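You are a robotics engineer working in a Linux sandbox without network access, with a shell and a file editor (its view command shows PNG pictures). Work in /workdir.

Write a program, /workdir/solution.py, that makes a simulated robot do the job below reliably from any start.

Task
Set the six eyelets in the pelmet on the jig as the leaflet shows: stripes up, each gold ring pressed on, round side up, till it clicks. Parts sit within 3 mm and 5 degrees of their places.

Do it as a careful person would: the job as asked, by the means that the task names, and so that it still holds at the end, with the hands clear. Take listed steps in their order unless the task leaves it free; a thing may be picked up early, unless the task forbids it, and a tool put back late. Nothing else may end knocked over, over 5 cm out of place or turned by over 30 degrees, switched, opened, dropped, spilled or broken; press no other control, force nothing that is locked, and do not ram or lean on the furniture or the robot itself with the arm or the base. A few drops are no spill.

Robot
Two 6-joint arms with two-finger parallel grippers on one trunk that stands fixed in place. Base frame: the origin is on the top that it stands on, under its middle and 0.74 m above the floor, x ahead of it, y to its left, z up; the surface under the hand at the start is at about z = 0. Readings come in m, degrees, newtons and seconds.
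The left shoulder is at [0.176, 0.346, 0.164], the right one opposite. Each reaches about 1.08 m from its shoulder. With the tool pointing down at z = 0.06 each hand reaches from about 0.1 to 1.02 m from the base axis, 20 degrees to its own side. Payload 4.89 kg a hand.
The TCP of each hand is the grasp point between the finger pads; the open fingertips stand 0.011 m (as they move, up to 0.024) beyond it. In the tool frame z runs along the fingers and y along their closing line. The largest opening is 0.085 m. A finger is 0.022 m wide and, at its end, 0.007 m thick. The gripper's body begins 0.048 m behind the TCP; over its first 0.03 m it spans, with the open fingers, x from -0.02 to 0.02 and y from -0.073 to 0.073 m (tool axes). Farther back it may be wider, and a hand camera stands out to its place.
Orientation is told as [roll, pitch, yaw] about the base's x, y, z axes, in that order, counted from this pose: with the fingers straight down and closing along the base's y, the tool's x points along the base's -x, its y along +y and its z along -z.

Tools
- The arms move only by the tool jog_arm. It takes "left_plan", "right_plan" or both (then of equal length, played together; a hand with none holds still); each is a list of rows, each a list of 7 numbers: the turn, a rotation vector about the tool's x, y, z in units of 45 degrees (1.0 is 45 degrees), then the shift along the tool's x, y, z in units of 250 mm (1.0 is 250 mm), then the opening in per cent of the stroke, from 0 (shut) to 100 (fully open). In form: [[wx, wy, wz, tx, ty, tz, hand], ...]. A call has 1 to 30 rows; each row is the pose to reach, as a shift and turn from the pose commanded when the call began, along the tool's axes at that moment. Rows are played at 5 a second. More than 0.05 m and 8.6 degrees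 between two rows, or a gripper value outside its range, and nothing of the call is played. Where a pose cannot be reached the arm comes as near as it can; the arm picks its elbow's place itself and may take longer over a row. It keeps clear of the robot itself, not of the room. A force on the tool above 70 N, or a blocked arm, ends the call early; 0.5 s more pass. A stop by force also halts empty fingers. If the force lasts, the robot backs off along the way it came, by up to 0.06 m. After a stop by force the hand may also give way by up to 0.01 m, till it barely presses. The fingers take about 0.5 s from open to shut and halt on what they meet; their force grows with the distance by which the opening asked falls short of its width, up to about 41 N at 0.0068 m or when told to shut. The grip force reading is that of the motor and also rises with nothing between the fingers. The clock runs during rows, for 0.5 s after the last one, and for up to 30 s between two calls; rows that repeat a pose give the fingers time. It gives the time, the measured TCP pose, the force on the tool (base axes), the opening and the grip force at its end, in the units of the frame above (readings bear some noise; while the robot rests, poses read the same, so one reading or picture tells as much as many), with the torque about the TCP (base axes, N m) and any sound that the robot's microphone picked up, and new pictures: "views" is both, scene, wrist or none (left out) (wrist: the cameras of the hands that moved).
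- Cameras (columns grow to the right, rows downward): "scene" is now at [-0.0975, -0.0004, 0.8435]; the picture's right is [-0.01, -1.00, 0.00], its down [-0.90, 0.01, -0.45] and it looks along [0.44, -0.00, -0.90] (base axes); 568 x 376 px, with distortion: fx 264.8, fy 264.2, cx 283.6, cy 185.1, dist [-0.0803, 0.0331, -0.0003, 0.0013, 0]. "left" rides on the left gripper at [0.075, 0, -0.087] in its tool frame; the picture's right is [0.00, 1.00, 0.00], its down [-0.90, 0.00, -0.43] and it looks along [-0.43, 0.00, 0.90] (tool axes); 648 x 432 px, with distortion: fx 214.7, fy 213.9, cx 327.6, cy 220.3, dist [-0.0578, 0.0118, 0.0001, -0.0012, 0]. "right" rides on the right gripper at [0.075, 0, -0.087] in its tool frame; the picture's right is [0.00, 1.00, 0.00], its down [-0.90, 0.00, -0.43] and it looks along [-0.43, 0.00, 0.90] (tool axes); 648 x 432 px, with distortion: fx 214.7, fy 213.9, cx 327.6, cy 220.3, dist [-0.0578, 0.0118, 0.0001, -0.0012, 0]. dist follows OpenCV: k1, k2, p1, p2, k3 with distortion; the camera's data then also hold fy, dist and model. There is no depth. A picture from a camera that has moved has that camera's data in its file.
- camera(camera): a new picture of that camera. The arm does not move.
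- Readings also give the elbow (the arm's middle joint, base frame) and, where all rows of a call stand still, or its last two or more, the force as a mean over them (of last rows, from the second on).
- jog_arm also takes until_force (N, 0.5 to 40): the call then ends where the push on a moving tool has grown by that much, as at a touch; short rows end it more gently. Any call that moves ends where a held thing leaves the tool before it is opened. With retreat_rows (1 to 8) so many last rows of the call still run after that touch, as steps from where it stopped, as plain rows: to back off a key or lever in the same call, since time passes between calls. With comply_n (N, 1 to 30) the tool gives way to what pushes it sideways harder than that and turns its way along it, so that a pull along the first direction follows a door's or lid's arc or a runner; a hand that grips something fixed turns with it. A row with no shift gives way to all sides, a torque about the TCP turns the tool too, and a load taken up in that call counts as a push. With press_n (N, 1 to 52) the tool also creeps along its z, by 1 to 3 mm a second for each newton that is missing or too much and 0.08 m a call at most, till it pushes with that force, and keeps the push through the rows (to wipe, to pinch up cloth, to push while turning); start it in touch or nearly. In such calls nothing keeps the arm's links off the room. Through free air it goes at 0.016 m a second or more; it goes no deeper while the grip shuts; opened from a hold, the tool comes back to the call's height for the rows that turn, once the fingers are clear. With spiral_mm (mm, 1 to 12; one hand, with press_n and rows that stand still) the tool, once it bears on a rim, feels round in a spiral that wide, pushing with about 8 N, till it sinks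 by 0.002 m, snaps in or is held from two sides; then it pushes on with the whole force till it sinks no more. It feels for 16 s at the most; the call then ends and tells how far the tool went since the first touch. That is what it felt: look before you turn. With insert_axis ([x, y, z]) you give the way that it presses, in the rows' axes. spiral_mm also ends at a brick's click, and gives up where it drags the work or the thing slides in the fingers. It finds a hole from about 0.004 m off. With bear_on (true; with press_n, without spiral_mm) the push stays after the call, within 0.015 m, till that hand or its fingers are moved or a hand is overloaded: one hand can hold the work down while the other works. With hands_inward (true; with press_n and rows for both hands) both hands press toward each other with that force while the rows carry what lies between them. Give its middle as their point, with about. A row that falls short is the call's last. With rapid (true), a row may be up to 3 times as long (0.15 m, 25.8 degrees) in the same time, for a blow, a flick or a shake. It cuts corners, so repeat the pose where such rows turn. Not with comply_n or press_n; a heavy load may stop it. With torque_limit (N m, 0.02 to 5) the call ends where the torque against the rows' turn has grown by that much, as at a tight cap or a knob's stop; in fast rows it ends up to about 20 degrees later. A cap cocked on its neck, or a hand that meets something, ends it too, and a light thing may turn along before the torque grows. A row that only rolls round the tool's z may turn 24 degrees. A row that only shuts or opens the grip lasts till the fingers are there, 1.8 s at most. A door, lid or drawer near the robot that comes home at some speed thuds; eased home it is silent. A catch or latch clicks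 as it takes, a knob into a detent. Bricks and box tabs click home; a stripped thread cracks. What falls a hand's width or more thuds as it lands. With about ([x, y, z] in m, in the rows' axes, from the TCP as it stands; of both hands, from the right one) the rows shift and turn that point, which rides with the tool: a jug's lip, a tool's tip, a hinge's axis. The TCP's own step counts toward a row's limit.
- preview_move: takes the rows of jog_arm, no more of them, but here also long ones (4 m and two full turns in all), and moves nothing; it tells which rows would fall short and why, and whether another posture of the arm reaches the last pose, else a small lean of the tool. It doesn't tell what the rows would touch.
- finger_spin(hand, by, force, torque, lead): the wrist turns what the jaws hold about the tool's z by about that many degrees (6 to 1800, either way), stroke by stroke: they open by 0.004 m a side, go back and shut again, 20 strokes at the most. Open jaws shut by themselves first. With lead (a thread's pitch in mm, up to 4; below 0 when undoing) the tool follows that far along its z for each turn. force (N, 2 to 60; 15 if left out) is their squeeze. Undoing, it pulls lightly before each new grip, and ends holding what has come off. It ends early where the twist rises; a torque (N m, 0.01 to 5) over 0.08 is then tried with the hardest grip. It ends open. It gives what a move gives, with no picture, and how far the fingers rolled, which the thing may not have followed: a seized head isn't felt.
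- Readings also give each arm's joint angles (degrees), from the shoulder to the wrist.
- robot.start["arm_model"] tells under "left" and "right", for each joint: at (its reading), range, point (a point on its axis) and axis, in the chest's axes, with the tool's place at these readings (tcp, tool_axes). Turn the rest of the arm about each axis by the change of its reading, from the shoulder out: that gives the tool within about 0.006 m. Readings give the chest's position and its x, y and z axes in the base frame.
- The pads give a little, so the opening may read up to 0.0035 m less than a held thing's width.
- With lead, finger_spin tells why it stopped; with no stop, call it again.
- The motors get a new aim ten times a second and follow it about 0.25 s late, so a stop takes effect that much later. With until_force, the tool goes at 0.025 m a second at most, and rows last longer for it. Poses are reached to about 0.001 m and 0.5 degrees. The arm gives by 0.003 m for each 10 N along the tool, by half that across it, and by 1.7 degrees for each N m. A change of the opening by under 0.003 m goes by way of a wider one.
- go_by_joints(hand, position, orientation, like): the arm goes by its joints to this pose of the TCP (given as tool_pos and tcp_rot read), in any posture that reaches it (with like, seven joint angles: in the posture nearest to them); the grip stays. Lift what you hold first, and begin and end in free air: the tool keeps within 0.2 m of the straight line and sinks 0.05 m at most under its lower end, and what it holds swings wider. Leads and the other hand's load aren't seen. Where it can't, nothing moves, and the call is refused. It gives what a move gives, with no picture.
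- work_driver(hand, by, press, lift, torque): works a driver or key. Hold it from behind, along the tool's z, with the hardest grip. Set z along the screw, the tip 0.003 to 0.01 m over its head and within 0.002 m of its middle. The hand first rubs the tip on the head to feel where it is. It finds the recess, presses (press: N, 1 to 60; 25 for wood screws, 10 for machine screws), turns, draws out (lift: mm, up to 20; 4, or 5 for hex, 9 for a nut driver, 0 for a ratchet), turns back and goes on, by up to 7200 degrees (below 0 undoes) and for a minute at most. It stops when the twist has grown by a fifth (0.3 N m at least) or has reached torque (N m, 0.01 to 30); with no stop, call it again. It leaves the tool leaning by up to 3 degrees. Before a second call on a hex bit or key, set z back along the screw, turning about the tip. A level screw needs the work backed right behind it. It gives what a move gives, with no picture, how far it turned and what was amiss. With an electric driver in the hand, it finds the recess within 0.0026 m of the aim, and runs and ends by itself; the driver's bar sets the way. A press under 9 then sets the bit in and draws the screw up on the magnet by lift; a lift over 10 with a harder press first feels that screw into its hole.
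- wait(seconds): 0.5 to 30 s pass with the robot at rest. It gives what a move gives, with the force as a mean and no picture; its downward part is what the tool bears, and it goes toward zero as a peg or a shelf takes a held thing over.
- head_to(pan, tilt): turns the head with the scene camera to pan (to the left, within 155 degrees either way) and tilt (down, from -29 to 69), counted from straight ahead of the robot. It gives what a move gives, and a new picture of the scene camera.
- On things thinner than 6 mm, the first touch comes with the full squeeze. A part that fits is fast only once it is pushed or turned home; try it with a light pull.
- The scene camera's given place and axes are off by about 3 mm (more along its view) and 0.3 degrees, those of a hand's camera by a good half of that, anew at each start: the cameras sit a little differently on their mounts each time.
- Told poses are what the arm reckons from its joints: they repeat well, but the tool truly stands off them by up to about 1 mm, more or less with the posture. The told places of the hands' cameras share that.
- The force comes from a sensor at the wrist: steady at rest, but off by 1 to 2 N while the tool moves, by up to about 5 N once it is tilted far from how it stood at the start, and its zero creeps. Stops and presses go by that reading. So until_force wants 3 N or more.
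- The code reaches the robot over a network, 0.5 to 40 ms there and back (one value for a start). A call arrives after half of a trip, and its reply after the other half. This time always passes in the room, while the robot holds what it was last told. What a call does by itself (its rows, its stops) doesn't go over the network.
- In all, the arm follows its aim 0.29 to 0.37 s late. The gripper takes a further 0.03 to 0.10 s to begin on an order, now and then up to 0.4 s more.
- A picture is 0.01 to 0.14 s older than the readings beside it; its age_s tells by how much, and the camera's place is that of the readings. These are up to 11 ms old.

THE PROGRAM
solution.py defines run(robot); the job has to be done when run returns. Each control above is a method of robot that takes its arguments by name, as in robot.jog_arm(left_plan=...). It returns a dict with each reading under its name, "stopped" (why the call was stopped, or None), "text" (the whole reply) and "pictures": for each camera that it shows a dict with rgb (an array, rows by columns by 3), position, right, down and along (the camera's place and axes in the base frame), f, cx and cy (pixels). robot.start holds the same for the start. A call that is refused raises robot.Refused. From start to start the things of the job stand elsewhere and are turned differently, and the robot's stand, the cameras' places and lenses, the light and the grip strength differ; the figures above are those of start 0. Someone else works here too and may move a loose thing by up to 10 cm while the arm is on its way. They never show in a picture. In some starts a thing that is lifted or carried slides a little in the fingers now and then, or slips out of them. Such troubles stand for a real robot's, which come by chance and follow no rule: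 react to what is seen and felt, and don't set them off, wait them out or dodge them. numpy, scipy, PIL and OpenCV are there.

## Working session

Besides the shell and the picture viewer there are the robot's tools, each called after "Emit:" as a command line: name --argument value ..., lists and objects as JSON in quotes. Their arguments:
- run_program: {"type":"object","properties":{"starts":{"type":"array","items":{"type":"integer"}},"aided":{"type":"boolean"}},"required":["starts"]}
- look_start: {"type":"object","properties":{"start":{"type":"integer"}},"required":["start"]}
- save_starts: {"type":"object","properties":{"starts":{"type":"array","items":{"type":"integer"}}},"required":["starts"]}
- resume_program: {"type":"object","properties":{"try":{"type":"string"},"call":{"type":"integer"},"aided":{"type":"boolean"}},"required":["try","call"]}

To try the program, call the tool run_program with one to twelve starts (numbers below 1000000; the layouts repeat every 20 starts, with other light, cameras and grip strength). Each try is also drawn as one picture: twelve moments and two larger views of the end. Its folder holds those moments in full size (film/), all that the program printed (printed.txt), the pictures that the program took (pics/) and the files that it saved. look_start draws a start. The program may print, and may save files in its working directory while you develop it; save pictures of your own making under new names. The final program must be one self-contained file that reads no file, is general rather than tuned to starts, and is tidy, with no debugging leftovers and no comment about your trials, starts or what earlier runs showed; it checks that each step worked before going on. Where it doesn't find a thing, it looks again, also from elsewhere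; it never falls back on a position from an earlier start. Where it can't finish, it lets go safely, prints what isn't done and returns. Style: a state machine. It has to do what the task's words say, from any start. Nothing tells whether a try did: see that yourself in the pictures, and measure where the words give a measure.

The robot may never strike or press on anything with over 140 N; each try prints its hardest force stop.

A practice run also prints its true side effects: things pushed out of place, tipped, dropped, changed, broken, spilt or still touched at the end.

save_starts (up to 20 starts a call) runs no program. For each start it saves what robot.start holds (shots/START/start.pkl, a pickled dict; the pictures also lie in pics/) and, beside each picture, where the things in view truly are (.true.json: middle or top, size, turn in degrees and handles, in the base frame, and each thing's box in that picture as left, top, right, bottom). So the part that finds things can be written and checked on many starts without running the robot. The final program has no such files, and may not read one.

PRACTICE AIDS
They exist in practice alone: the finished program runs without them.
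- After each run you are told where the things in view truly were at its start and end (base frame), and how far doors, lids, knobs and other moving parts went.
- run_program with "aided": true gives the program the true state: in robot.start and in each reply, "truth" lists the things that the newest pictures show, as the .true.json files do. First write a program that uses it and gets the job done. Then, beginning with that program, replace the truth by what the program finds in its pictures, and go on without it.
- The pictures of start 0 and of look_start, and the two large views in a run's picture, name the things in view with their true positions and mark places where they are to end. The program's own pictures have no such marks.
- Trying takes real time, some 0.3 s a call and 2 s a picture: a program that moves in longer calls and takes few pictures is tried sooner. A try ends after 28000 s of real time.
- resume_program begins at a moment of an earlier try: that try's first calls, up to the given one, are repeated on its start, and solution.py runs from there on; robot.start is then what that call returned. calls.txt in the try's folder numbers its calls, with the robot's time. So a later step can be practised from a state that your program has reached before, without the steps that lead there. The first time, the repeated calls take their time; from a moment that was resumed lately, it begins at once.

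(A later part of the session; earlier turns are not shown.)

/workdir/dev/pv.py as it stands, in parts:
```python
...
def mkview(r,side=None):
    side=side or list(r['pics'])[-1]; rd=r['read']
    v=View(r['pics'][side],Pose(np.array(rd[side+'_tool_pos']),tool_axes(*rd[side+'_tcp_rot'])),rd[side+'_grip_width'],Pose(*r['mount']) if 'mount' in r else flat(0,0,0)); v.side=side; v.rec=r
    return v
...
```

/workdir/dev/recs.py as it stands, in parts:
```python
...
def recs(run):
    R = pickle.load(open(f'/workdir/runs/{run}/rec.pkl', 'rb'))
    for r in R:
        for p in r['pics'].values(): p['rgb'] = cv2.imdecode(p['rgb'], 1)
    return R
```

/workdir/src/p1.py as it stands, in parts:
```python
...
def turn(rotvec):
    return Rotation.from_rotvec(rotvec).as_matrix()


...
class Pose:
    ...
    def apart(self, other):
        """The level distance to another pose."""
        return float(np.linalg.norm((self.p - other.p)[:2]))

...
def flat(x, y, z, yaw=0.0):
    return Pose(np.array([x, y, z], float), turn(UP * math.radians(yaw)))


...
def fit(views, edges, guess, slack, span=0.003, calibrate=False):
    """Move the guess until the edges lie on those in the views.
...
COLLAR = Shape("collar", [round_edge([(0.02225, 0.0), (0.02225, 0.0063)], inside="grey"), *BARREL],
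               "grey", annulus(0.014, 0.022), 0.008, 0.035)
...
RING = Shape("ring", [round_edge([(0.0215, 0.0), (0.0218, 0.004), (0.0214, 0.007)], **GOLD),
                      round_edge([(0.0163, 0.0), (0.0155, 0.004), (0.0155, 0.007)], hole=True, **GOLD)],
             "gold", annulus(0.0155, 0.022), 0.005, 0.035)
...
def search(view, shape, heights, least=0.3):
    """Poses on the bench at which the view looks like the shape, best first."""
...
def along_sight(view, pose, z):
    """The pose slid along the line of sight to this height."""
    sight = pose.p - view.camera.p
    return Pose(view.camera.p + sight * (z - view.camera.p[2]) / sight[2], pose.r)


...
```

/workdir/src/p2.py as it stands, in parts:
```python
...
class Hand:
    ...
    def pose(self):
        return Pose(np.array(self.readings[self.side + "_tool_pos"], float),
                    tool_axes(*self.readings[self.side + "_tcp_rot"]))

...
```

```bash
cd /workdir && sed -n 1,340p src/p2.py
```

```text
class Setback(Exception):
    """A step did not work; it is begun again."""


class Hand:
    """One arm. Its rows are reckoned from the measured pose."""

    def __init__(self, robot, side, readings):
        self.robot, self.side, self.readings = robot, side, readings
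        self.sign = 1 if side == "left" else -1
        self.base = np.add(readings["arm_model"][side]["point"][0], readings["chest position"])
        self.opening = self.width
        self.mount = flat(0, 0, 0)
        self.clicked = False

    @property
    def pose(self):
        return Pose(np.array(self.readings[self.side + "_tool_pos"], float),
                    tool_axes(*self.readings[self.side + "_tcp_rot"]))

    @property
    def width(self):
        return self.readings[self.side + "_grip_width"]

    @property
    def holds(self):
        """Whether something keeps the fingers apart."""
        return self.width > max(self.opening + 0.0015, 0.02)

    def rows(self, poses, step=0.04, swing=8.0):
        rows, start, back = [], flat(0, 0, 0), self.pose.inverse()
        for pose in poses:
            end = back @ pose
            twist = rotation_vector(start.r.T @ end.r)
            count = math.ceil(max(np.linalg.norm(end.p - start.p) / step, np.degrees(np.linalg.norm(twist)) / swing, 1))
            for share in np.arange(1, count + 1) / count:
                rows.append([*(rotation_vector(start.r @ turn(twist * share)) / (math.pi / 4)).tolist(),
                             *((start.p + (end.p - start.p) * share) / 0.25).tolist(),
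                             float(min(100.0, 100 * self.opening / STROKE))])
            start = end
        return rows

    def play(self, rows, **options):
        reply = self.robot.jog_arm(**{self.side + "_plan": rows}, **options)
        self.readings.update(reply)
        self.clicked |= any(line.startswith("heard") and ("snap" in line or "click" in line)
                            for line in reply["text"].splitlines())
        return reply

    def reaches(self, *poses):
        text = self.robot.preview_move(**{self.side + "_plan": self.rows(poses, 4.0, 360.0)})["text"]
        return "fall short" not in text

    def go(self, *poses, opening=None, rest=0, **options):
        """Move through free air."""
        if opening is not None:
            self.opening = opening
        if len(poses) > 1 and len(self.rows(poses)) + rest > 30:
            self.go(*poses[:-1])
            poses = poses[-1:]
        rows = self.rows(poses)
        reply = self.play(rows + rows[-1:] * min(rest, 30 - len(rows)), **options)
        if reply["stopped"]:
            raise Setback(f"the {self.side} hand was stopped: {reply['stopped']}")
        if np.linalg.norm(self.pose.p - poses[-1].p) > 0.012:
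            raise Setback(f"the {self.side} hand fell short")
        return reply

    def look(self, *poses, opening=None):
        """Move, come to rest and take a picture."""
        reply = self.go(*(poses or [self.pose]), opening=opening, rest=2, views="wrist")
        return View(reply["pictures"][self.side], self.pose, self.width, self.mount)

    def feel(self, *poses, force=4.0, step=0.003):
        """Move slowly till the tool bears on something; tells whether it did."""
        way = sum(np.linalg.norm(b.p - a.p) for a, b in zip([self.pose, *poses], poses))
        return bool(self.play(self.rows(poses, max(step, way / 24)), until_force=force)["stopped"])

    def grip(self, opening):
        self.opening = opening
        self.play(self.rows([self.pose] * 2))

    def withdraw(self):
        """Rise clear of the bench: straight up, or else away from the arm's own base."""
        pose = self.pose
        rise = max(0.005, 0.11 - pose.p[2])
        outward = unit((pose.p - self.base) * [1, 1, 0])
        ways = [(pose.raised(min(rise, first)), Pose(pose.p + rise * UP + shift * outward, pose.r))
                for first, shift in ((0.02, 0.0), (0.02, 0.06), (0.005, 0.06), (0.0, 0.1))]
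        self.go(*next((way for way in ways if self.reaches(*way)), ways[-1]))

    def bring(self, held, goal, exact):
        """Bring the held thing down to the goal; exact: in its turn too.

        The arm ignores very small orders, so each correction rides on a step downward.
        """
        for gain, height in ((1.0, 0.004), (0.6, 0.002), (0.4, 0.0)):
            now = self.pose @ held
            twist = rotation_vector(goal.r @ now.r.T) * exact
            place = np.append((now.p + gain * (goal.p - now.p))[:2], goal.p[2] + height)
            self.go(Pose(place, turn(gain * twist) @ now.r) @ held.inverse())


@dataclass
class Round:
    """How a collar or a ring is handled."""
    shape: Shape
    side: str           # the hand that it lies nearer to
    width: float        # across which it is gripped
    opening: float
    pinch_z: float      # the pads' lowest corner over its underside
    entry_z: float      # its underside over the pocket's floor, as it begins to go in
    seat_z: float       # the same when it is home
    push: float         # N


@dataclass
class Sheet:
    """How the strip or the pelmet is handled."""
    shape: Shape
    side: str
    seat_z: float


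COLLARS = Round(COLLAR, "left", 0.0295, 0.044, 0.0098, 0.005, 0.0, 4.0)
RINGS = Round(RING, "right", 0.044, 0.056, 0.0015, 0.0185, 0.013, 8.0)
SHEETS = Sheet(STRIP, "left", 0.008), Sheet(PELMET, "right", 0.010)

STROKE = 0.085
JIG_Z = 0.020           # the pockets' floor over the bench
BARREL_Z = 0.0185       # a collar's height
RING_HEIGHT = 0.008
TRAVEL_Z = 0.048        # clears all that lies on the bench
BRIDGE = 0.039          # of a sheet between two holes, by which it is gripped
BRIDGE_OPEN, BRIDGE_SHUT = 0.054, 0.0355
BRIDGE_BITE = 0.0035    # the fingertips reach so far below the sheet
ROW_ENDS = np.array([[0, HOLE_Y[0], 0], [0, HOLE_Y[-1], 0]])
TRIES = 8


def stance(x, y, z, lean=0.0, heading=0.0):
    """A tool pose; with a lean, the wrist stands out from the fingertips toward the heading."""
    return Pose(np.array([x, y, z], float), tool_axes(0.0, lean, heading))


def pinch(part, lean, heading):
    """The tool's pose in the frame of the collar or ring that it grips."""
    axes = tool_axes(0.0, lean, heading)
    beyond = 0.011 * (1 - min(lean, 30) / 39)
    corner = flat(0, 0, part.pinch_z, heading)([beyond, 0, 0])
    return Pose(corner + 0.011 * axes[:, 0] - tip_length(part.width) * axes[:, 2], axes)


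def upright(pose):
    """The pose of a round thing, with no turn about its own axis and no tilt that is too slight to be sure of."""
    axis = np.cross(UP, pose.r[:, 2])
    return Pose(pose.p, turn(unit(axis) * math.radians(pose.tilt)) if pose.tilt > 3.5 else np.eye(3))


def clear_of_room(tool):
    """Whether hand, camera and wrist keep off the side walls, the leaflet and all that lies on the bench."""
    body = tool([[x, y, -0.048] for x in (-0.02, 0.02) for y in (-0.073, 0.073)] + [[0.1, 0, -0.07]])
    return body[:, 2].min() > 0.03 and all(abs(y) < 0.58 and (abs(y) > 0.35 or x < 0.44 + 0.3 * z)
                                           for x, y, z in tool([[0, 0, -0.07], [0, 0, -0.15], [0, 0, -0.23]]))


class State(Enum):
    MAKE_ROOM = auto()
    FIND_JIG = auto()
    NEXT_STEP = auto()
    CHECK_POCKET = auto()
    CHECK_BARREL = auto()
    FIND_PART = auto()
    PICK_PART = auto()
    SET_PART = auto()
    PRESS_RING = auto()
    CHECK_ROW = auto()
    CHECK_SHEET = auto()
    FIND_SHEET = auto()
    PICK_SHEET = auto()
    LAY_SHEET = auto()
    SLIDE_SHEET = auto()
    RECOVER = auto()
    LEAVE = auto()
    END = auto()


class Job:
    """The state machine: each state is the method of its name, which returns the next state."""

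    def __init__(self, robot):
        readings = dict(robot.start)
        self.hands = {side: Hand(robot, side, readings) for side in ("left", "right")}
        self.hand = self.hands["left"]
        self.steps = ([(COLLARS, hole) for hole in (0, 1, 2, 3, 4, 5, None)] + [(sheet, None) for sheet in SHEETS]
                      + [(RINGS, hole) for hole in (5, 4, 3, 2, 1, 0, None)])
        self.jig = {}           # per hand, as that hand's camera measures it
        self.view = None        # the newest picture of the hand at work
        self.goal = None        # the pocket's floor, or the row of them, where the part in hand belongs
        self.found = None       # where that part lies
        self.others = []        # where its fellows lie
        self.held = None        # its pose in the tool's frame
        self.origin = None      # a free place to put it back
        self.lean, self.heading = 30.0, 0.0
        self.pressed = set()    # the holes whose ring has clicked
        self.tries = {}

    def run(self):
        state = State.MAKE_ROOM
        while state is not State.END:
            try:
                state = getattr(self, state.name.lower())()
            except (Setback, self.hand.robot.Refused) as setback:
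                print(f"{self.describe(self.step)}: {setback}")
                if state is State.LEAVE:
                    break
                state = State.RECOVER if self.attempt("setback") <= 2 * TRIES else State.LEAVE
        if self.steps:
            print("Not done:", ", ".join(map(self.describe, self.steps)))

    # Helpers

    @property
    def step(self):
        return self.steps[0] if self.steps else None

    @property
    def part(self):
        return self.step[0]

    @staticmethod
    def describe(step):
        if step is None:
            return "leaving"
        part, hole = step
        if hole is not None:
            return f"{part.shape.name} {hole + 1}"
        return part.shape.name if isinstance(part, Sheet) else f"check of the {part.shape.name}s"

    def attempt(self, what):
        """Count one more attempt at this within the current step."""
        self.tries[self.describe(self.step), what] = self.count(what) + 1
        return self.count(what)

    def count(self, what):
        return self.tries.get((self.describe(self.step), what), 0)

    def look(self, *poses, opening=None):
        self.view = self.hand.look(*poses, opening=opening)
        return self.view

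    def park(self, hand):
        place = stance(0.40, 0.40 * hand.sign, 0.22)
        if np.linalg.norm(hand.pose.p - place.p) > 0.01:
            hand.go(hand.pose.raised(max(0.0, 0.12 - hand.pose.p[2])), place)

    def use(self, side):
        if self.hand.side != side:
            self.park(self.hand)
            self.hand, self.view = self.hands[side], None

    def site(self, hole):
        return Pose(self.jig[self.hand.side]([0, HOLE_Y[hole], 0]), np.eye(3))

    def over(self, place, grasp):
        """The tool's pose for the grasp, raised till the fingertips clear everything."""
        return (place @ grasp).raised(max(TRAVEL_Z - place.p[2] - self.part.pinch_z, 0.022) + 0.004)

    def look_at_site(self):
        self.use(self.part.side)
        site = self.site(self.step[1])
        return site, self.look(self.over(site.raised(self.part.seat_z), pinch(self.part, 30, -30 * self.hand.sign)),
                               opening=0.06)

    def step_done(self):
        self.steps.pop(0)
        self.origin = None
        return State.NEXT_STEP

    def let_go(self):
        """Put back what the hand still holds, open it and rise."""
        hand, origin = self.hand, self.origin
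        if self.held is not None and hand.holds:
            self.origin = None
            if origin:
                height = max(TRAVEL_Z + 0.01 - (hand.pose @ self.held).p[2], 0.005)
                hand.go(hand.pose.raised(height), Pose(np.append(origin.p[:2], hand.pose.p[2] + height), origin.r))
            hand.feel(hand.pose.raised(-(hand.pose @ self.held).p[2] - 0.002))
        self.held = None
        if hand.holds:
            hand.grip(hand.width + 0.014)
        hand.withdraw()

    # Getting ready

    def make_room(self):
        for hand in (self.hands["right"], self.hands["left"]):
            x, y, z = hand.pose.p
            hand.go(stance(min(x, 0.40), y, max(z, 0.29)))
            self.park(hand)
        return State.FIND_JIG

    def find_jig(self):
        """Find the jig with each hand, and from several views of it how the camera sits on that hand."""
        for side in ("right", "left"):
            if side in self.jig:
                continue
            self.use(side)
            sign = self.hand.sign
            for place in (stance(0.33, 0, 0.12, 30), stance(0.33, 0.1 * sign, 0.2, 30), stance(0.38, 0, 0.2, 15)):
                jig = find_row(self.look(place, opening=STROKE), JIG, (JIG_Z,))
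                if jig:
                    break
            else:
                raise Setback("the jig is not in sight")
            jig = flat(*along_sight(self.view, jig, JIG_Z).p, jig.yaw)
            views = [self.view] + [self.look(jig @ place) for place in (
                stance(0.03, 0.08 * sign, 0.06, 30, -30 * sign), stance(0.0, -0.04 * sign, 0.075, 10, -70 * sign),
                stance(0.0, 0.04 * sign, 0.075, 0, 70 * sign), stance(0.0, 0.0, 0.075))]
            match = fit(views, JIG.edges, jig, (0.01, 0.01, 0.0003, 0.01, 0.01, 3), 0.005, calibrate=True)
            if match.support < 0.6:
                raise Setback("the views of the jig do not agree")
            self.jig[side] = match.pose
            self.hand.mount = self.view.told.inverse() @ self.view.camera
        return State.NEXT_STEP

    def next_step(self):
        if len(self.jig) < 2:
            return State.FIND_JIG
        if not self.steps:
            return State.LEAVE
        if isinstance(self.part, Sheet):
            return State.CHECK_SHEET
        if self.step[1] is None:
            return State.CHECK_ROW
        return State.CHECK_POCKET if self.part is COLLARS else State.CHECK_BARREL

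    # Collars and rings
```

```bash
cd /workdir && sed -n 340,660p src/p2.py
```

```text
    # Collars and rings

    @staticmethod
    def collar_in(view, site):
        """Whether a collar sits down in this pocket."""
        collar = fit([view], COLLAR.edges, site, (0.003, 0.003, 0.003, 8, 8, 0.01), 0.004)
        return (collar.support > 0.75 and along_sight(view, collar.pose, site.p[2]).apart(site) < 0.0025
                and collar.pose.tilt < 3 and collar.pose.p[2] < site.p[2] + 0.0015)

    def check_pocket(self):
        site, view = self.look_at_site()
        if self.collar_in(view, site):
            return self.step_done()
        pocket = fit([view], POCKET, site, (0.002, 0.002, 0.0001, 0.01, 0.01, 0.01), 0.002)
        self.goal = pocket.pose if pocket.support > 0.75 else site
        return State.FIND_PART

    @staticmethod
    def ring_on(view, site):
        """Whether a ring lies round this barrel."""
        seat = site.raised(RINGS.seat_z)
        ring = fit([view], RING.edges, seat, (0.003, 0.003, 0.002, 0.1, 0.1, 0.01), 0.004)
        return ring.support > 0.6 and along_sight(view, ring.pose, seat.p[2]).apart(site) < 0.003

    def check_barrel(self):
        site, view = self.look_at_site()
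        seen, heard = self.ring_on(view, site), self.step[1] in self.pressed
        if seen and heard:
            return self.step_done()
        barrel = fit([view], BARREL, site, (0.002, 0.002, 0.0001, 0.01, 0.01, 0.01), 0.002)
        self.goal = barrel.pose if barrel.support > 0.7 and barrel.pose.apart(site) < 0.002 else site
        return State.PRESS_RING if seen or heard else State.FIND_PART

    def loose_parts(self, view):
        self.others = find_round(view, self.part.shape)
        taken = [self.site(hole).raised(self.part.seat_z) for hole in range(6) if hole != self.step[1]]
        return [pose for pose in self.others
                if all(along_sight(view, pose, site.p[2]).apart(site) > 0.009 for site in taken)]

    def find_part(self):
        """Take a part that has come down on the jig first, or else the nearest from the tray or the bench."""
        if self.attempt("fetch") > TRIES:
            return State.LEAVE
        sign = self.hand.sign
        loose = [pose for pose in self.loose_parts(self.view) if pose.p[2] > 0.014]
        lookouts = [stance(0.34, 0.34 * sign, 0.11, 30), stance(0.33, 0.0, 0.14, 30), stance(0.46, 0.40 * sign, 0.16, 20),
                    stance(0.33, 0.50 * sign, 0.13, 30), stance(0.30, 0.20 * sign, 0.12, 35, -30 * sign),
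                    stance(0.38, 0.12 * sign, 0.16, 10), stance(0.38, -0.10 * sign, 0.16, 10),
                    stance(0.30, -0.12 * sign, 0.12, 35, -30 * sign)]
        while not loose and lookouts:
            loose = self.loose_parts(self.look(lookouts.pop(0)))
        if not loose:
            raise Setback("none is in sight")
        self.found = upright(min(loose, key=self.goal.apart))
        return State.PICK_PART

    def choose_grasp(self):
        """The way to grip that suits the arm best and keeps the fingers off what lies beside the part."""
        hand, part, jig = self.hand, self.part, self.jig[self.hand.side]
        away = self.found.p - hand.base
        natural = float(np.clip(math.degrees(math.atan2(away[1], away[0])), -40, 40))
        easiest = tool_axes(0.0, 30, natural)
        others = [other.p for other in self.others if other.apart(self.found) > 0.01]
        choices = []
        for lean in (30, 40, 15, 0, 50):
            for heading in natural + np.arange(-90, 91, 15):
                grasp = pinch(part, lean, heading)
                tool = self.found @ grasp
                if abs(heading) > 95 or not clear_of_room(tool):
                    continue
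                tips = tool([[x, side * (part.opening / 2 + y), tip_length(part.opening)]
                             for x in (-0.011, 0.0, 0.011) for y in (0.0, 0.008) for side in (-1, 1)])
                crowded = sum(max(0.0, part.width / 2 + 0.003 - np.linalg.norm((tips - p)[:, :2], axis=1).min())
                              for p in others)
                x, y, z = jig.local(tips).T
                top = np.where(x > 0.032, 0.018, np.where(x > -0.037, 0.004, -0.001))
                crowded += 0.002 * np.sum((x > -0.098) & (x < 0.048) & (abs(y) < 0.234) & (z < top))
                tried = self.count((lean, round(heading / 30)))
                awkward = abs(lean - 30) + np.degrees(np.linalg.norm(rotation_vector(easiest.T @ tool.r)))
                choices.append((awkward + 2e4 * crowded + 70 * tried, lean, heading, grasp))
        for _, lean, heading, grasp in sorted(choices, key=lambda choice: choice[0])[:12]:
            if hand.reaches(self.over(self.found, grasp), self.found @ grasp):
                self.lean, self.heading = lean, heading
                return grasp
        raise Setback("it is out of reach")

    def pick_part(self):
        hand, part = self.hand, self.part
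        for _ in range(5):
            grasp = self.choose_grasp()
            loose = self.loose_parts(self.look(self.over(self.found, grasp), opening=part.opening + 0.008))
            if not loose:
                raise self.missed("it is no longer where it was seen")
            before, self.found = self.found, upright(min(loose, key=self.found.apart))
            if self.found.apart(before) < 0.006:
                break
        else:
            raise self.missed("it does not lie still")
        tool = self.found @ grasp
        hand.opening = part.opening
        if hand.feel(tool.raised(0.02), tool, force=5.0, step=0.005):
            if hand.pose.p[2] > tool.p[2] + 0.0035:
                raise self.missed("the fingers met something on the way down")
            hand.go(hand.pose.raised(0.001))
        held = hand.pose.inverse() @ self.found
        hand.grip(0.0)
        if abs(hand.width - part.width) > 0.003:
            raise self.missed("the fingers did not close on it")
        self.held = Pose(held.p * [1, 0, 1], held.r)
        if self.found.p[2] < 0.012:
            self.origin = flat(*self.found.p) @ grasp
        elif self.origin:
            self.origin = Pose(self.origin.p, tool_axes(0.0, self.lean, self.origin.yaw))
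        return State.SET_PART

    def missed(self, why):
        """The setback of a grasp that failed; another one is preferred from now on."""
        self.attempt((self.lean, round(self.heading / 30)))
        return Setback(why)

    def see_held(self, *poses):
        """Move, then measure how the collar or ring sits in the fingers."""
        hand, part = self.hand, self.part
        view = self.look(*poses)
        edges = COLLAR.edges[:1] if part is COLLARS else RING.edges
        guess = hand.pose @ self.held
        match = max((fit([view], edges, guess.raised(-sunk), (0.004, 0.004, 0.003, 0.3, 0.3, 0.01), 0.005)
                     for sunk in (0.0, 0.004)), key=lambda match: match.support)
        if abs(hand.width - part.width) > 0.003 or match.support < 0.45:
            raise Setback("it is no longer in the fingers")
        self.held = hand.pose.inverse() @ match.pose

    def set_part(self):
        hand, part = self.hand, self.part
        lifted = hand.pose.raised(max(TRAVEL_Z - self.found.p[2], 0.008))
        axes = tool_axes(0.0, self.lean, -30 * hand.sign)
        above = Pose(np.append(self.goal.p[:2], max(TRAVEL_Z, self.found.p[2] + 0.008)) - axes @ self.held.p, axes)
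        hand.clicked = False
        self.see_held(lifted, above)
        for dither in ((0, 0), (0.0007, 0), (-0.0007, 0), (0, 0.0007), (0, -0.0007)):
            goal = self.goal @ flat(*dither, 0)
            hand.bring(self.held, goal.raised(part.entry_z + 0.0025), exact=False)
            hand.feel(hand.pose.raised(part.seat_z - part.entry_z - 0.007), force=part.push)
            left = (hand.pose @ self.held).p[2] - goal.p[2] - part.seat_z
            if hand.clicked or left < 0.0028 or abs(hand.width - part.width) > 0.003:
                break
            self.see_held(hand.pose.raised(0.006))
        else:
            raise Setback("it does not go in")
        if part is RINGS and not hand.clicked and abs(hand.width - part.width) < 0.003:
            hand.feel(hand.pose.raised(-0.008), force=15.0, step=0.002)
        hand.grip(part.opening)
        self.held = None
        hand.go(hand.pose.raised(0.025))
        if part is RINGS and hand.clicked:
            self.pressed.add(self.step[1])
        return State.NEXT_STEP

    def press_ring(self):
        """Press on the ring with both fingertips; how deep they get tells whether it is home."""
        hand, hole, opening = self.hand, self.step[1], 0.031
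        presses = self.attempt("press")
        if presses > TRIES:
            return State.LEAVE
        heading = (0, -45, 45)[presses % 3] * hand.sign
        home = self.goal @ stance(0, 0, RINGS.seat_z + RING_HEIGHT + tip_length(opening), 0, heading)
        hand.go(home.raised(0.02), opening=opening)
        hand.bring(flat(0, 0, 0), home.raised(0.010), exact=False)
        hand.clicked = False
        touched = hand.feel(home.raised(-0.014), force=min(30.0, 10.0 + 5 * presses), step=0.002)
        hand.go(hand.pose.raised(0.006))
        touched = touched and hand.feel(hand.pose.raised(-0.012), step=0.002)
        high = hand.pose.p[2] - home.p[2]
        hand.go(hand.pose.raised(0.025))
        if hand.clicked or (touched and abs(high) < 0.0013):
            self.pressed.add(hole)
            return self.step_done()
        if touched and 0 < high < 0.003:
            raise Setback("it does not click")
        self.pressed.discard(hole)
        return State.FIND_PART

    def check_row(self):
        """Look along the finished row; each place that is in doubt is seen to again."""
        part = self.part
        self.use(part.side)
        view = self.look(self.jig[part.side] @ stance(0.05, 0, 0.09, 30), opening=STROKE)
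        in_place = self.collar_in if part is COLLARS else self.ring_on
        self.steps[1:1] = [(part, hole) for hole in range(6) if not in_place(view, self.site(hole))]
        return self.step_done()

    # The strip and the pelmet

    def lies_home(self, view, sheet):
        jig = self.jig[self.hand.side]
        match = fit([view], sheet.shape.edges[1:], jig.raised(sheet.seat_z), (0.003, 0.003, 0.004, 1, 0.1, 1), 0.004)
        ends = jig.local(match.pose(ROW_ENDS))
        return (match.support > 0.55 and ends[:, 2].max() < sheet.seat_z + 0.0035
                and np.abs(ends - ROW_ENDS)[:, :2].max() < 0.003)

    def check_sheet(self):
        self.use(self.part.side)
        jig = self.jig[self.hand.side]
        view = self.look(jig @ stance(0, 0, 0.085), opening=BRIDGE_OPEN)
        if self.lies_home(view, self.part):
            return self.step_done()
        row = fit([view], BARRELS, jig, (0.002, 0.002, 0.0003, 0.01, 0.01, 0.5), 0.002)
        self.goal = row.pose if row.support > 0.6 else jig
        return State.FIND_SHEET

    def find_sheet(self):
        if self.attempt("fetch") > 2 * TRIES:
            return State.LEAVE
        sign = self.hand.sign
        lookouts = [stance(0.39, 0.25 * sign, 0.15), stance(0.30, 0.05 * sign, 0.17), stance(0.37, 0.0, 0.10),
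                    stance(0.42, 0.36 * sign, 0.22, 10), stance(0.37, 0.12 * sign, 0.22, 10),
                    stance(0.34, 0.30 * sign, 0.20, 25)]
        self.found = find_row(self.view, self.part.shape, (0.03, 0.04))
        if self.found and self.on_barrels():
            return State.SLIDE_SHEET
        for place in lookouts:
            self.found = find_row(self.look(place), self.part.shape, (0.002, 0.024, 0.04))
            if self.found:
                return State.SLIDE_SHEET if self.on_barrels() else State.PICK_SHEET
        raise Setback("it is not in sight")

    def on_barrels(self):
        """Whether the sheet lies where barrels or the fence would be in the way of fingers in its holes."""
        x, y, z = self.goal.local(self.found.p)
        return -0.03 < x < 0.056 and abs(y) < 0.2 and z > 0.006

    def pick_sheet(self):
        """Put a finger into each of two holes and close them lightly on the bridge between."""
        hand, shape = self.hand, self.part.shape
        bridge = (0.0, 0.07, -0.07)[self.count("blocked") % 3] * hand.sign
        grasp = stance(0, bridge, tip_length(BRIDGE) - BRIDGE_BITE)
        for _ in range(5):
            before = self.found
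            self.found = find_row(self.look((before @ grasp).raised(0.04)), shape, (before.p[2],))
            if not self.found:
                raise Setback("it is no longer where it was seen")
            if self.found.tilt < 2:
                self.found = flat(*self.found.p, self.found.yaw)
            if self.found.apart(before) < 0.003 and abs(self.found.yaw - before.yaw) < 1:
                break
        else:
            raise Setback("it does not lie still")
        tool = self.found @ grasp
        hand.bring(flat(0, 0, 0), tool @ flat(0, 0, -0.012), exact=True)
        blocked = hand.feel(hand.pose @ flat(0, 0, hand.pose.local(tool.p)[2]))
        if not blocked:
            tool = hand.pose
            hand.grip(BRIDGE_SHUT)
        if blocked or hand.pose.p[2] > tool.p[2] + 0.0013:
            self.attempt("blocked")
            raise Setback("something is in the way of the fingers")
        if not hand.holds or hand.width > BRIDGE + 0.003:
            raise Setback("the fingers did not close on it")
        self.held = tool.inverse() @ self.found
        self.origin = self.found @ grasp if self.found.tilt < 2 else None
        return State.LAY_SHEET

    def lay_sheet(self):
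        """Carry the sheet beside the jig and then across, hold its holes just over the barrels, and let it settle."""
        hand, shape = self.hand, self.part.shape
        height = max(TRAVEL_Z + 0.004, self.found.p[2] + 0.012 + 0.09 * math.sin(math.radians(self.found.tilt)))
        above = self.goal.raised(height - self.goal.p[2])
        beside = above @ flat(min(self.goal.local(self.found.p)[0], 0.15), 0, 0)
        ways = [hand.pose.raised(height - self.found.p[2]), beside @ self.held.inverse(), above @ self.held.inverse()]
        for _ in range(4):
            view = self.look(*ways)
            guess = hand.pose @ self.held
            match = fit([view], shape.edges, guess, (0.005, 0.003, 0.004, 3, 2, 3), 0.006)
            if match.support < 0.45 or not hand.holds:
                raise Setback("it is no longer in the fingers")
            self.held = hand.pose.inverse() @ match.pose
            if not ways and np.abs(match.pose(ROW_ENDS) - self.goal(ROW_ENDS))[:, :2].max() < 0.0008:
                break
            hand.bring(self.held, self.goal.raised(BARREL_Z + BRIDGE_BITE + 0.003), exact=True)
            ways = []
        hand.feel(hand.pose.raised(-0.007))
        hand.grip(BRIDGE_OPEN)
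        self.held = None
        hand.go(hand.pose.raised(0.03))
        return State.NEXT_STEP

    def slide_sheet(self):
        """The sheet has come down on top of the barrels: slide it under two fingertips till it drops over them."""
        hand, opening = self.hand, 0.063
        sheet = flat(*self.found.p[:2], self.goal.p[2] + BARREL_Z, self.found.yaw)
        touch = sheet @ stance(0, 0.035 * hand.sign, tip_length(opening) + 0.002)
        hand.go(touch.raised(0.03), touch.raised(0.012), opening=opening)
        if hand.feel(touch.raised(-0.004)):
            home = flat(*self.goal.p[:2], sheet.p[2], self.goal.yaw)
            start, end = hand.pose, home @ sheet.inverse() @ hand.pose
            beyond = Pose(end.p + 0.0015 * unit(end.p - start.p), end.r)
            hand.play(hand.rows([start] * 3 + [beyond] * 2, 0.003)[:30], press_n=6)
        hand.play(hand.rows([hand.pose.raised(0.03)]))
        return State.NEXT_STEP

    # The end

    def recover(self):
        self.let_go()
        return State.NEXT_STEP

    def leave(self):
        self.let_go()
        self.park(self.hand)
        return State.END


def run(robot):
    Job(robot).run()
```

```bash
cd /workdir && cat src/harness.py src/f1.py dev/ev.py dev/t5.py dev/mk.py dev/lg.sh dev/sm.py dev/rv.py; ls; ls tries 2>/dev/null | tail -30
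```

```text
# ---- dev harness
import pickle, time
np.set_printoptions(suppress=True, precision=1, linewidth=200)
class Tap:
    def where(s, name): return [(t['centre'], t['yaw'], t['tilt']) for t in s.truth if t['name'].endswith(name)]
    def __init__(s, robot):
        s.r, s.start, s.Refused, s.rec, s.state, s.n, s.log = robot, robot.start, robot.Refused, [], '', 0, []
        s.last = dict(robot.start); s.seen = {}
    def __getattr__(s, name):
        def call(**kw):
            r = getattr(s.r, name)(**kw); s.n += 1
            if name != 'preview_move': s.last.update(r)
            if r.get('truth'): s.truth = r['truth']
            keys = ('t:', 'left_', 'right_', 'chest', 'head', 'pictures', 'left joints allow', 'right joints allow')
            ex = [l for l in r['text'].split('\n') if not l.startswith(keys) and 'as much as was asked' not in l and 'every row is in reach' not in l]
            h = s.job.hand
            s.log.append(f"{s.n} t{s.last['t']} {s.state} {name[:4]} { {k: v for k, v in kw.items() if 'plan' not in k} } {h.side[0]} {s.last[h.side+'_tool_pos']} {s.last[h.side+'_tcp_rot']} w{h.readings[h.side+'_grip_width'] if name=='preview_move' else r[h.side+'_grip_width']} F{s.last[h.side+'_contact_force']} g{s.last[h.side+'_finger_force']} {ex or ''}")
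            if r.get('pictures') and name != 'preview_move':
                pics = {k: {**v, 'rgb': cv2.imencode('.png', v['rgb'])[1]} for k, v in r['pictures'].items()}
                s.rec.append(dict(n=s.n, tag=s.state, t=r['t'], truth=r.get('truth'), pics=pics, mount=(h.mount.p, h.mount.r), jig={k: (v.p, v.r) for k, v in s.job.jig.items()}, read={k: v for k, v in s.last.items() if k.startswith(('left_', 'right_'))}))
                s.log[-1] += f' PIC{len(s.rec)-1}'
            return r
        return call
def run(robot):
    tap = Tap(robot)
    if 'RESUME' in globals():
        tap.start = {**RESUME['read'], **robot.start, 'arm_model': {'left': {'point': [[.06, .42, 0]]}, 'right': {'point': [[.06, -.42, 0]]}}, 'chest position': [0, 0, 0]}
    job = Job(tap); tap.job = job
    if 'RESUME' in globals():
        job.jig = {k: Pose(np.array(p), np.array(r)) for k, (p, r) in RESUME['jig'].items()}
        for k, (p, r) in RESUME['mount'].items(): job.hands[k].mount = Pose(np.array(p), np.array(r))
        job.steps = job.steps[RESUME['first']:RESUME['last']]; job.hand = job.hands[RESUME['side']]
        job.make_room = lambda: State.NEXT_STEP
    for st in State:
        nm = st.name.lower()
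        if nm == 'end': continue
        def wrap(f=getattr(job, nm), nm=nm):
            tap.state = nm + ':' + job.describe(job.step).replace(' ', '')
            try: return f()
            except Setback as e: tap.log.append('SETBACK ' + str(e)); print('call', tap.n, end=' '); raise
        setattr(job, nm, wrap)
    feel = Hand.feel
    def feel2(self, *p, **k):
        r = feel(self, *p, **k)
        if job.held is not None and job.goal is not None and job.steps:
            tap.log.append(f"   FEEL {tap.state} {((self.pose @ job.held).p - job.goal.raised(job.part.seat_z).p) * 1e3} held {job.held.p * 1e3} click {self.clicked}")
        return r
    Hand.feel = feel2
    if 'fault' in globals(): fault(job, tap)
    try: experiment(job, tap) if 'experiment' in globals() else job.run()
    finally:
        Hand.feel = feel
        print('END t', tap.last['t'], 'calls', tap.n, 'finished', not job.steps, {k: v for k, v in job.tries.items() if v > 1 or k[1] == 'press'})
        pickle.dump(tap.rec, open('rec.pkl', 'wb')); open('log.txt', 'w').write('\n'.join(tap.log))
# drops each part once, somewhere in its first carry
def fault(job, tap):
    import random
    rnd = random.Random(int(tap.start['right_tool_pos'][0] * 1e4) + SEED)
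    play, dropped = Hand.play, set()
    def play2(self, rows, **o):
        key = tap.state
        if key.startswith(('set_part', 'lay_sheet')) and o.get('views') and key not in dropped and any(k in key for k in KINDS):
            dropped.add(key)
            k = rnd.choice([rnd.randrange(1, len(rows)), rnd.randrange(max(1, len(rows) - 7), len(rows))])
            wide = 100 * (self.width + 0.006) / STROKE
            play(self, rows[:k] + [r[:6] + [wide] for r in (rows[k:] + rows[-1:] * 3)[:3]])
            r = play(self, self.rows([self.pose.raised(0.004)] * 2), views='wrist')
            name = key.split(':')[1].rstrip('123456')
            tap.log.append(f'DROP {key} row {k}/{len(rows)}')
            print('drop', key.split(':')[1], f'{k}/{len(rows)}', [w for w in tap.where(name) if w[2] > 1 or (w[0][2] > .02 and not abs(w[0][0] - .27) < .002)], end='; ')
            return {**r, 'stopped': 'left'}
        return play(self, rows, **o)
    Hand.play = play2
KINDS = ('collar', 'ring', 'strip', 'pelmet'); SEED = 0
# evaluate find_round on recorded pictures: ev.py run...
from pv import *
import sys, glob, os, pickle
from multiprocessing import Pool
cv2.setNumThreads(1)
def one(run):
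    out=[]
    for i,r in enumerate(recs(run)):
        tag=r['tag']
        if not tag.startswith(('find_part','pick_part')) or not r['truth']: continue
        shape=COLLAR if 'collar' in tag else RING
        v=mkview(r); F=find_round(v,shape)
        T=[t for t in r['truth'] if t['name']=='eyelet '+shape.name]
        used=set()
        for t in T:
            p=np.array(t['centre'])-[0,0,.009 if shape is COLLAR else .004]
            ring=p+np.array([[.022*np.cos(a),.022*np.sin(a),.006] for a in np.arange(0,6.28,.3)])
            vis=v.at('clear',v.project(ring[None])).mean()
            d=[along_sight(v,f,p[2]).apart(flat(*p)) for f in F]
            k=int(np.argmin(d)) if d and min(d)<0.008 else None
            if k is not None: used.add(k)
            target=tag.startswith('pick') and np.linalg.norm((v.tool.p-p)[:2])<0.03
            out.append(dict(run=run,i=i,tag=tag,shape=shape.name,p=p,vis=vis,target=target,ttilt=t['tilt'],err=None if k is None else (F[k].p-p)*1e3,tilt=None if k is None else F[k].tilt))
        for k,f in enumerate(F):
            if k not in used: out.append(dict(run=run,i=i,tag=tag,shape=shape.name,false=f.p))
    return out
if __name__=='__main__':
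    runs=[os.path.basename(os.path.dirname(f)) for a in sys.argv[1:] for f in sorted(glob.glob(f'/workdir/runs/{a}*/rec.pkl'))]
    O=sum(Pool(8).map(one,runs,1),[]); pickle.dump(O,open('/tmp/ev.pkl','wb'))
    for s in ('collar','ring'):
        print('FALSE',s,[(o['run'],o['i'],(o['false']*1e3).round().tolist()) for o in O if 'false' in o and o['shape']==s][:8])
        for name,sel in (('target',lambda o:o['target']),('loose',lambda o:not o['target'] and o['p'][2]<.015 and o['vis']>.97),('seated',lambda o:o['p'][2]>.015 and o['vis']>.97)):
            S=[o for o in O if 'false' not in o and o['shape']==s and sel(o)]
            if not S: continue
            E=np.array([o['err'] for o in S if o['err'] is not None]); tl=np.array([abs(o['tilt']-o['ttilt']) for o in S if o['err'] is not None])
            print(s,name,len(S),'missed',len(S)-len(E),'mean',E.mean(0),'sd',E.std(0),'max',abs(E).max(0),'tilt>3.5:',(tl>3.5).sum(),'max %.1f'%tl.max())
            if name!='seated': print('   missed',[(o['run'],o['i']) for o in S if o['err'] is None][:10])
            if name=='target': print('   worst',[(o['run'],o['i'],o['err'].round(1).tolist(),round(o['tilt'],1)) for o in sorted([o for o in S if o['err'] is not None],key=lambda o:-abs(o['err']).max())[:3]])
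from pv import *
R=recs('020_start1'); ims=[]
P=flat(0.203,0.257,0.015)
for i,r in enumerate(R):
    if 138<=r['n']<=162:
        v=mkview(r); F=find_round(v,COLLAR)
        print(i,r['n'],r['tag'],v.tool.p,[((f.p*1e3).round(),round(f.tilt)) for f in F if f.apart(P)<.04])
        if v.at('clear',v.project(P.p[None,None]))[0,0]>0:
            im=np.clip(v.rgb[...,::-1]*1.3,0,255).astype(np.uint8); im=cv2.resize(im,None,fx=2,fy=2); c=crop(v,im,P.p,60,2).copy(); cv2.putText(c,str(i),(4,20),0,.6,(0,255,255),2); ims.append(c)
sheet(ims[:12],6)
# mk.py run first last side [extra.py]: solution.py for resume_program
import sys,subprocess; sys.path.insert(0,'/workdir/dev')
import pickle
run,first,last,side=sys.argv[1:5]
R=pickle.load(open(f'/workdir/runs/{run}/rec.pkl','rb'))
mount={list(r['pics'])[-1]:tuple(a.tolist() for a in r['mount']) for r in R if not r['tag'].startswith('find_jig')}
if 'right' not in mount:
    sys.path.insert(0,'/workdir/src'); from pv import *
    V=[mkview(r) for r in recs(run)[:5]]; J=Pose(*R[-1]['jig']['right'])
    fit(V,JIG.edges,J,(0.01,0.01,0.0003,0.01,0.01,3),0.005,calibrate=True); m=V[0].told.inverse()@V[0].camera; mount['right']=(m.p.tolist(),m.r.tolist())
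D=dict(read={},jig={k:tuple(a.tolist() for a in v) for k,v in R[-1]['jig'].items()},mount=mount,first=int(first),last=int(last),side=side)
src=''.join(open('/workdir/src/'+f).read() for f in ['p1.py','p2.py','harness.py']+sys.argv[5:])
open('/workdir/solution.py','w').write(src+f'\nRESUME = {D!r}\n')
#!/bin/bash
# lg.sh run from to
awk -v a=$2 -v b=$3 '{ if ($1+0>0) n=$1+0; if (n>=a && n<=b) print }' /workdir/runs/$1/log.txt | sed "s/jog_ //; s/{'views': 'wrist'}//; s/{}//; s/'until_force'/uf/; s/; the commanded pose is now the measured one//; s/, /,/g" | cut -c1-230
# summary of runs: sm.py prefix
import sys,glob,re
for d in sorted(glob.glob(f'/workdir/runs/{sys.argv[1]}*'),key=lambda d:int(d.split('start')[-1])):
    print(d.split('/')[-1], ' | '.join(open(d+'/printed.txt').read().strip().split('\n'))[:700])
import sys
from recs import *
# rv.py out cols run:i ...
out,cols=sys.argv[1],int(sys.argv[2]); cache={}
ims=[]
for a in sys.argv[3:]:
    run,i=a.split(':')
    if run not in cache: cache[run]=recs(run)
    r=cache[run][int(i)]
    p=list(r['pics'].values())[-1]; im=np.ascontiguousarray(p['rgb'][::-1,::-1,::-1]); cv2.putText(im,a+' '+r['tag'],(4,425),0,0.5,(0,255,255),1); ims.append(im)
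while len(ims)%cols: ims.append(ims[0]*0)
cv2.imwrite(out,np.vstack([np.hstack(ims[k:k+cols]) for k in range(0,len(ims),cols)]))
dev
pics
runs
shots
solution.py
src
start0
v
```

```bash
cd /workdir/dev && cat pv.py recs.py; ls ../runs | tr '\n' ' '; nproc
cat > ev3.py <<'EOF'
# level support vs tilt-fit support for true parts
from pv import *
import sys, glob, os, pickle, time
from multiprocessing import Pool
cv2.setNumThreads(1)
def both(view, shape, guess):
    def best(matches): return max(matches, key=lambda match: match.support)
    level, tilted = (0.01, 0.01, 0.005, 0.1, 0.1, 0.01), (0.01, 0.01, 0.006, 10, 10, 0.01)
    rims = [fit([view], shape.edges[:1] if shape is COLLAR else shape.edges, along_sight(view, guess, z), level, 0.005) for z in (0.004, 0.021, 0.034)]
    match = best(fit([view], shape.edges, rim.pose, level, 0.001) for rim in rims)
    seeds = [match.pose] + [along_sight(view, guess, z) @ flat(0, 0, shape.face_z, azimuth) @ Pose(np.zeros(3), turn([tilt, 0, 0])) @ flat(0, 0, -shape.face_z) for z, tilt in ((0.012, 0.6), (0.03, 0.25)) for azimuth in range(0, 360, 45)]
    leaning = best(fit([view], shape.edges, seed, tilted, 0.004) for seed in seeds)
    leaning = fit([view], shape.edges, leaning.pose, tilted, 0.002)
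    return match, leaning
def one(run):
    out=[]
    for i,r in enumerate(recs(run)):
        tag=r['tag']
        if not tag.startswith(('pick_part',)) or not r['truth']: continue
        shape=COLLAR if 'collar' in tag else RING
        v=mkview(r)
        T=[t for t in r['truth'] if t['name']=='eyelet '+shape.name]
        G=search(v, shape, (0.003, 0.027), least=0.45)[:14]
        for t in T:
            p=np.array(t['centre'])-[0,0,.009 if shape is COLLAR else .004]
            if np.linalg.norm((v.tool.p-p)[:2])>0.03 or not G: continue
            g=min(G,key=lambda g: along_sight(v,g,p[2]).apart(flat(*p)))
            m,l=both(v,shape,g)
            out.append((run,i,shape.name,p,t['tilt'],m.support,(m.pose.p-p)*1e3,l.support,l.pose.tilt,(l.pose.p-p)*1e3))
    return out
if __name__=='__main__':
    runs=[os.path.basename(os.path.dirname(f)) for a in sys.argv[1:] for f in sorted(glob.glob(f'/workdir/runs/{a}*/rec.pkl'))]
    O=sum(Pool(8).map(one,runs,1),[])
    for s in ('collar','ring'):
        S=[o for o in O if o[2]==s]
        L=[o for o in S if o[4]<2]
        print(s,'level n',len(L),'support pct',np.percentile([o[5] for o in L],[0,5,25,50]).round(2).tolist())
        for o in S:
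            if o[4]>=2 or o[7]>max(o[5]+.12,.75): print('  ',o[0],o[1],(o[3]*1e3).round(),'true tilt',o[4],'lev %.2f'%o[5],o[6].round(1),'lean %.2f %.0f'%(o[7],o[8]),o[9].round(1))
EOF
time python ev3.py 016 020
```

```text
import sys; sys.path.insert(0,'/workdir/src')
from p1 import *
from recs import recs
np.set_printoptions(suppress=True,precision=2,linewidth=200)
def mkview(r,side=None):
    side=side or list(r['pics'])[-1]; rd=r['read']
    v=View(r['pics'][side],Pose(np.array(rd[side+'_tool_pos']),tool_axes(*rd[side+'_tcp_rot'])),rd[side+'_grip_width'],Pose(*r['mount']) if 'mount' in r else flat(0,0,0)); v.side=side; v.rec=r
    return v
def draw(v,edges,pose,sc=1,span=0.0,im=None):
    if im is None:
        im=v.rgb[...,::-1].copy(); im[v.maps['clear']<.5]+=(60,0,0)
        im=cv2.resize(np.clip(im,0,255).astype(np.uint8),None,fx=sc,fy=sc,interpolation=cv2.INTER_CUBIC)
    for e in edges:
        pts,ac,off,sure,px=trace(v,e,pose,span)
        if not len(pts): continue
        for a,b,s in zip(v.project(pts),v.project(pts+ac*off[:,None]),sure):
            cv2.circle(im,tuple(np.round((a+.5)*sc-.5).astype(int)),max(0,sc//4),(255,255,0),-1)
            if sc>2: cv2.circle(im,tuple(np.round((b+.5)*sc-.5).astype(int)),max(0,sc//4),(0,255,0) if s>.25 else (0,0,255),-1)
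    return im
def crop(v,im,p,h,sc):
    c=(v.project(np.array(p))+.5)*sc
    return cv2.getRectSubPix(im,(2*h*sc,2*h*sc),(float(c[0]),float(c[1])))[::-1,::-1]
def sheet(ims,cols,out='../v/a.png'):
    ims=[np.ascontiguousarray(i) for i in ims]
    while len(ims)%cols: ims.append(ims[0]*0)
    cv2.imwrite(out,np.vstack([np.hstack(ims[k:k+cols]) for k in range(0,len(ims),cols)]))
import pickle, cv2, numpy as np
def recs(run):
    R = pickle.load(open(f'/workdir/runs/{run}/rec.pkl', 'rb'))
    for r in R:
        for p in r['pics'].values(): p['rgb'] = cv2.imdecode(p['rgb'], 1)
    return R
002_start4 003_start4 004_start4 005_start4 006_start4 007_start4 008_start4 009_start4 010_start4 011_start0 011_start1 011_start2 011_start3 011_start5 011_start7 012_start0 013_start0 014_start1 014_start10 014_start3 014_start6 014_start8 014_start9 015_start9 016_start11 016_start12 016_start13 016_start14 016_start15 016_start16 016_start17 016_start18 016_start19 016_start9 017_start19 018_start18 019_start18 020_start0 020_start1 020_start2 2
collar level n 86 support pct [0.67, 0.75, 0.9, 0.95]
   016_start17 31 [270.  45.  23.] true tilt 7 lev 0.66 [-0.7 -1.3 -2.1] lean 1.00 7 [-1.2 -1.3 -1.2]
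   020_start0 20 [228. 148.  29.] true tilt 9 lev 0.64 [-0.9 -1.2 -1.1] lean 0.92 8 [-1.4 -1.  -0.5]
   020_start0 21 [228. 148.  29.] true tilt 9 lev 0.61 [-0.9 -1.1 -2.2] lean 0.94 8 [-1.4 -0.9 -1.2]
   020_start0 29 [270. 120.  23.] true tilt 8 lev 0.57 [ 0.   0.2 -0.4] lean 0.97 7 [ 0.   0.5 -0.1]
   020_start1 26 [203. 257.  11.] true tilt 33 lev 0.46 [ 0.4  2.1 10.4] lean 0.92 31 [-0.  -3.9  1. ]
   020_start1 39 [203. 257.  11.] true tilt 33 lev 0.44 [ 0.3 -8.3 -3.8] lean 0.94 31 [-0.4 -3.8  1.2]
   020_start1 52 [255. 292.   8.] true tilt 7 lev 0.60 [-0.4 -0.5  0. ] lean 0.90 7 [-0.4 -0.9 -0.3]
   020_start1 61 [203. 257.  11.] true tilt 33 lev 0.60 [-0.5 -1.8  3.4] lean 0.92 31 [-0.5 -4.   0.8]
   020_start1 73 [203. 257.  11.] true tilt 33 lev 0.47 [ 1.1  5.7 15.9] lean 0.93 31 [-0.6 -4.1  0.6]
   020_start1 89 [203. 257.  11.] true tilt 33 lev 0.48 [-0.6 -2.9  0.6] lean 0.91 30 [-0.5 -3.8  0.8]
   020_start2 36 [270.  45.  23.] true tilt 7 lev 0.64 [-1.8  0.1 -2.4] lean 1.00 7 [-2.3  0.2 -0.9]
   020_start2 44 [269. 168.  24.] true tilt 11 lev 0.58 [-0.7 -1.1  0.5] lean 0.97 11 [-0.8 -1.5  0.5]
ring level n 74 support pct [0.73, 0.76, 0.85, 0.96]
   016_start12 71 [ 280. -360.    5.] true tilt 0 lev 0.84 [ 0.  -1.1 -0.4] lean 0.98 10 [-0.2 -1.2  1.1]
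   016_start13 80 [ 206. -433.    5.] true tilt 0 lev 0.79 [ 0.  -1.2  0. ] lean 0.94 9 [-0.2 -1.3  1.4]
   016_start16 74 [ 283. -434.    5.] true tilt 0 lev 0.73 [-0.1  0.3 -0. ] lean 0.90 13 [0.1 0.4 1. ]
   016_start16 79 [ 211. -431.    5.] true tilt 0 lev 0.80 [ 0.1  0.8 -0.2] lean 0.98 11 [-0.4  0.5  1.7]
   016_start18 65 [ 287. -357.    5.] true tilt 0 lev 0.77 [ 0.1 -0.   0.4] lean 0.92 12 [ 0.1 -0.   1.7]
   016_start18 70 [ 215. -361.    5.] true tilt 0 lev 0.88 [ 0.3 -0.2  0.8] lean 1.00 10 [-0.  -0.4  2.3]
   016_start18 75 [ 291. -430.    5.] true tilt 0 lev 0.74 [0.3 0.2 1.1] lean 0.88 12 [0.1 0.3 2.8]
   016_start18 80 [ 219. -434.    5.] true tilt 0 lev 0.84 [ 0.6 -0.3  0.7] lean 0.98 13 [ 0.3 -0.5  1.9]
   016_start9 76 [ 273. -435.    5.] true tilt 0 lev 0.84 [ 0.5 -0.9  0.4] lean 0.98 12 [ 0.3 -0.9  1.8]
   020_start0 96 [270. 185.  20.] true tilt 0 lev 0.82 [-0.3 -1.2  0.2] lean 0.97 21 [ 0.1 -0.7  2. ]
   020_start0 102 [270. 185.  20.] true tilt 0 lev 0.86 [-0.4 -1.2  0.3] lean 0.99 9 [-0.6 -1.3  1.7]
   020_start0 106 [269. 185.  20.] true tilt 0 lev 0.73 [ 0.3 -0.9  1. ] lean 0.88 20 [ 0.7 -0.3  2.4]
   020_start0 111 [269. 185.  20.] true tilt 0 lev 0.75 [ 0.1 -0.9  0.8] lean 0.91 8 [-0.4 -1.2  1.8]
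   020_start2 89 [262.  72.  36.] true tilt 9 lev 0.99 [ 0.6 -1.  -2.6] lean 0.99 15 [ 1.  -0.5 -1.7]
   020_start2 111 [ 250. -151.   36.] true tilt 9 lev 0.93 [ 0.4 -0.5 -1.4] lean 0.94 10 [ 0.3 -0.1 -1. ]
   020_start2 114 [ 251. -150.   36.] true tilt 9 lev 0.95 [-0.4 -0.6 -1.2] lean 0.95 3 [-0.3 -0.4 -1.3]
   020_start2 122 [ 267. -184.   36.] true tilt 10 lev 0.95 [ 0.2  0.1 -1.2] lean 0.95 6 [ 0.4 -0.1 -1.1]
   020_start2 134 [ 268. -165.   38.] true tilt 4 lev 1.00 [ 0.2  0.1 -2.5] lean 1.00 4 [ 0.   0.  -1.8]
   020_start2 141 [ 270. -164.   38.] true tilt 4 lev 1.00 [-0.5 -0.6 -2.2] lean 1.00 3 [-0.6 -0.7 -1.7]
   020_start2 147 [ 273. -164.   37.] true tilt 4 lev 1.00 [-0.1 -0.6 -2. ] lean 1.00 3 [-0.2 -0.7 -1.4]
real	0m25.138s
user	0m46.116s
sys	0m1.244s
```

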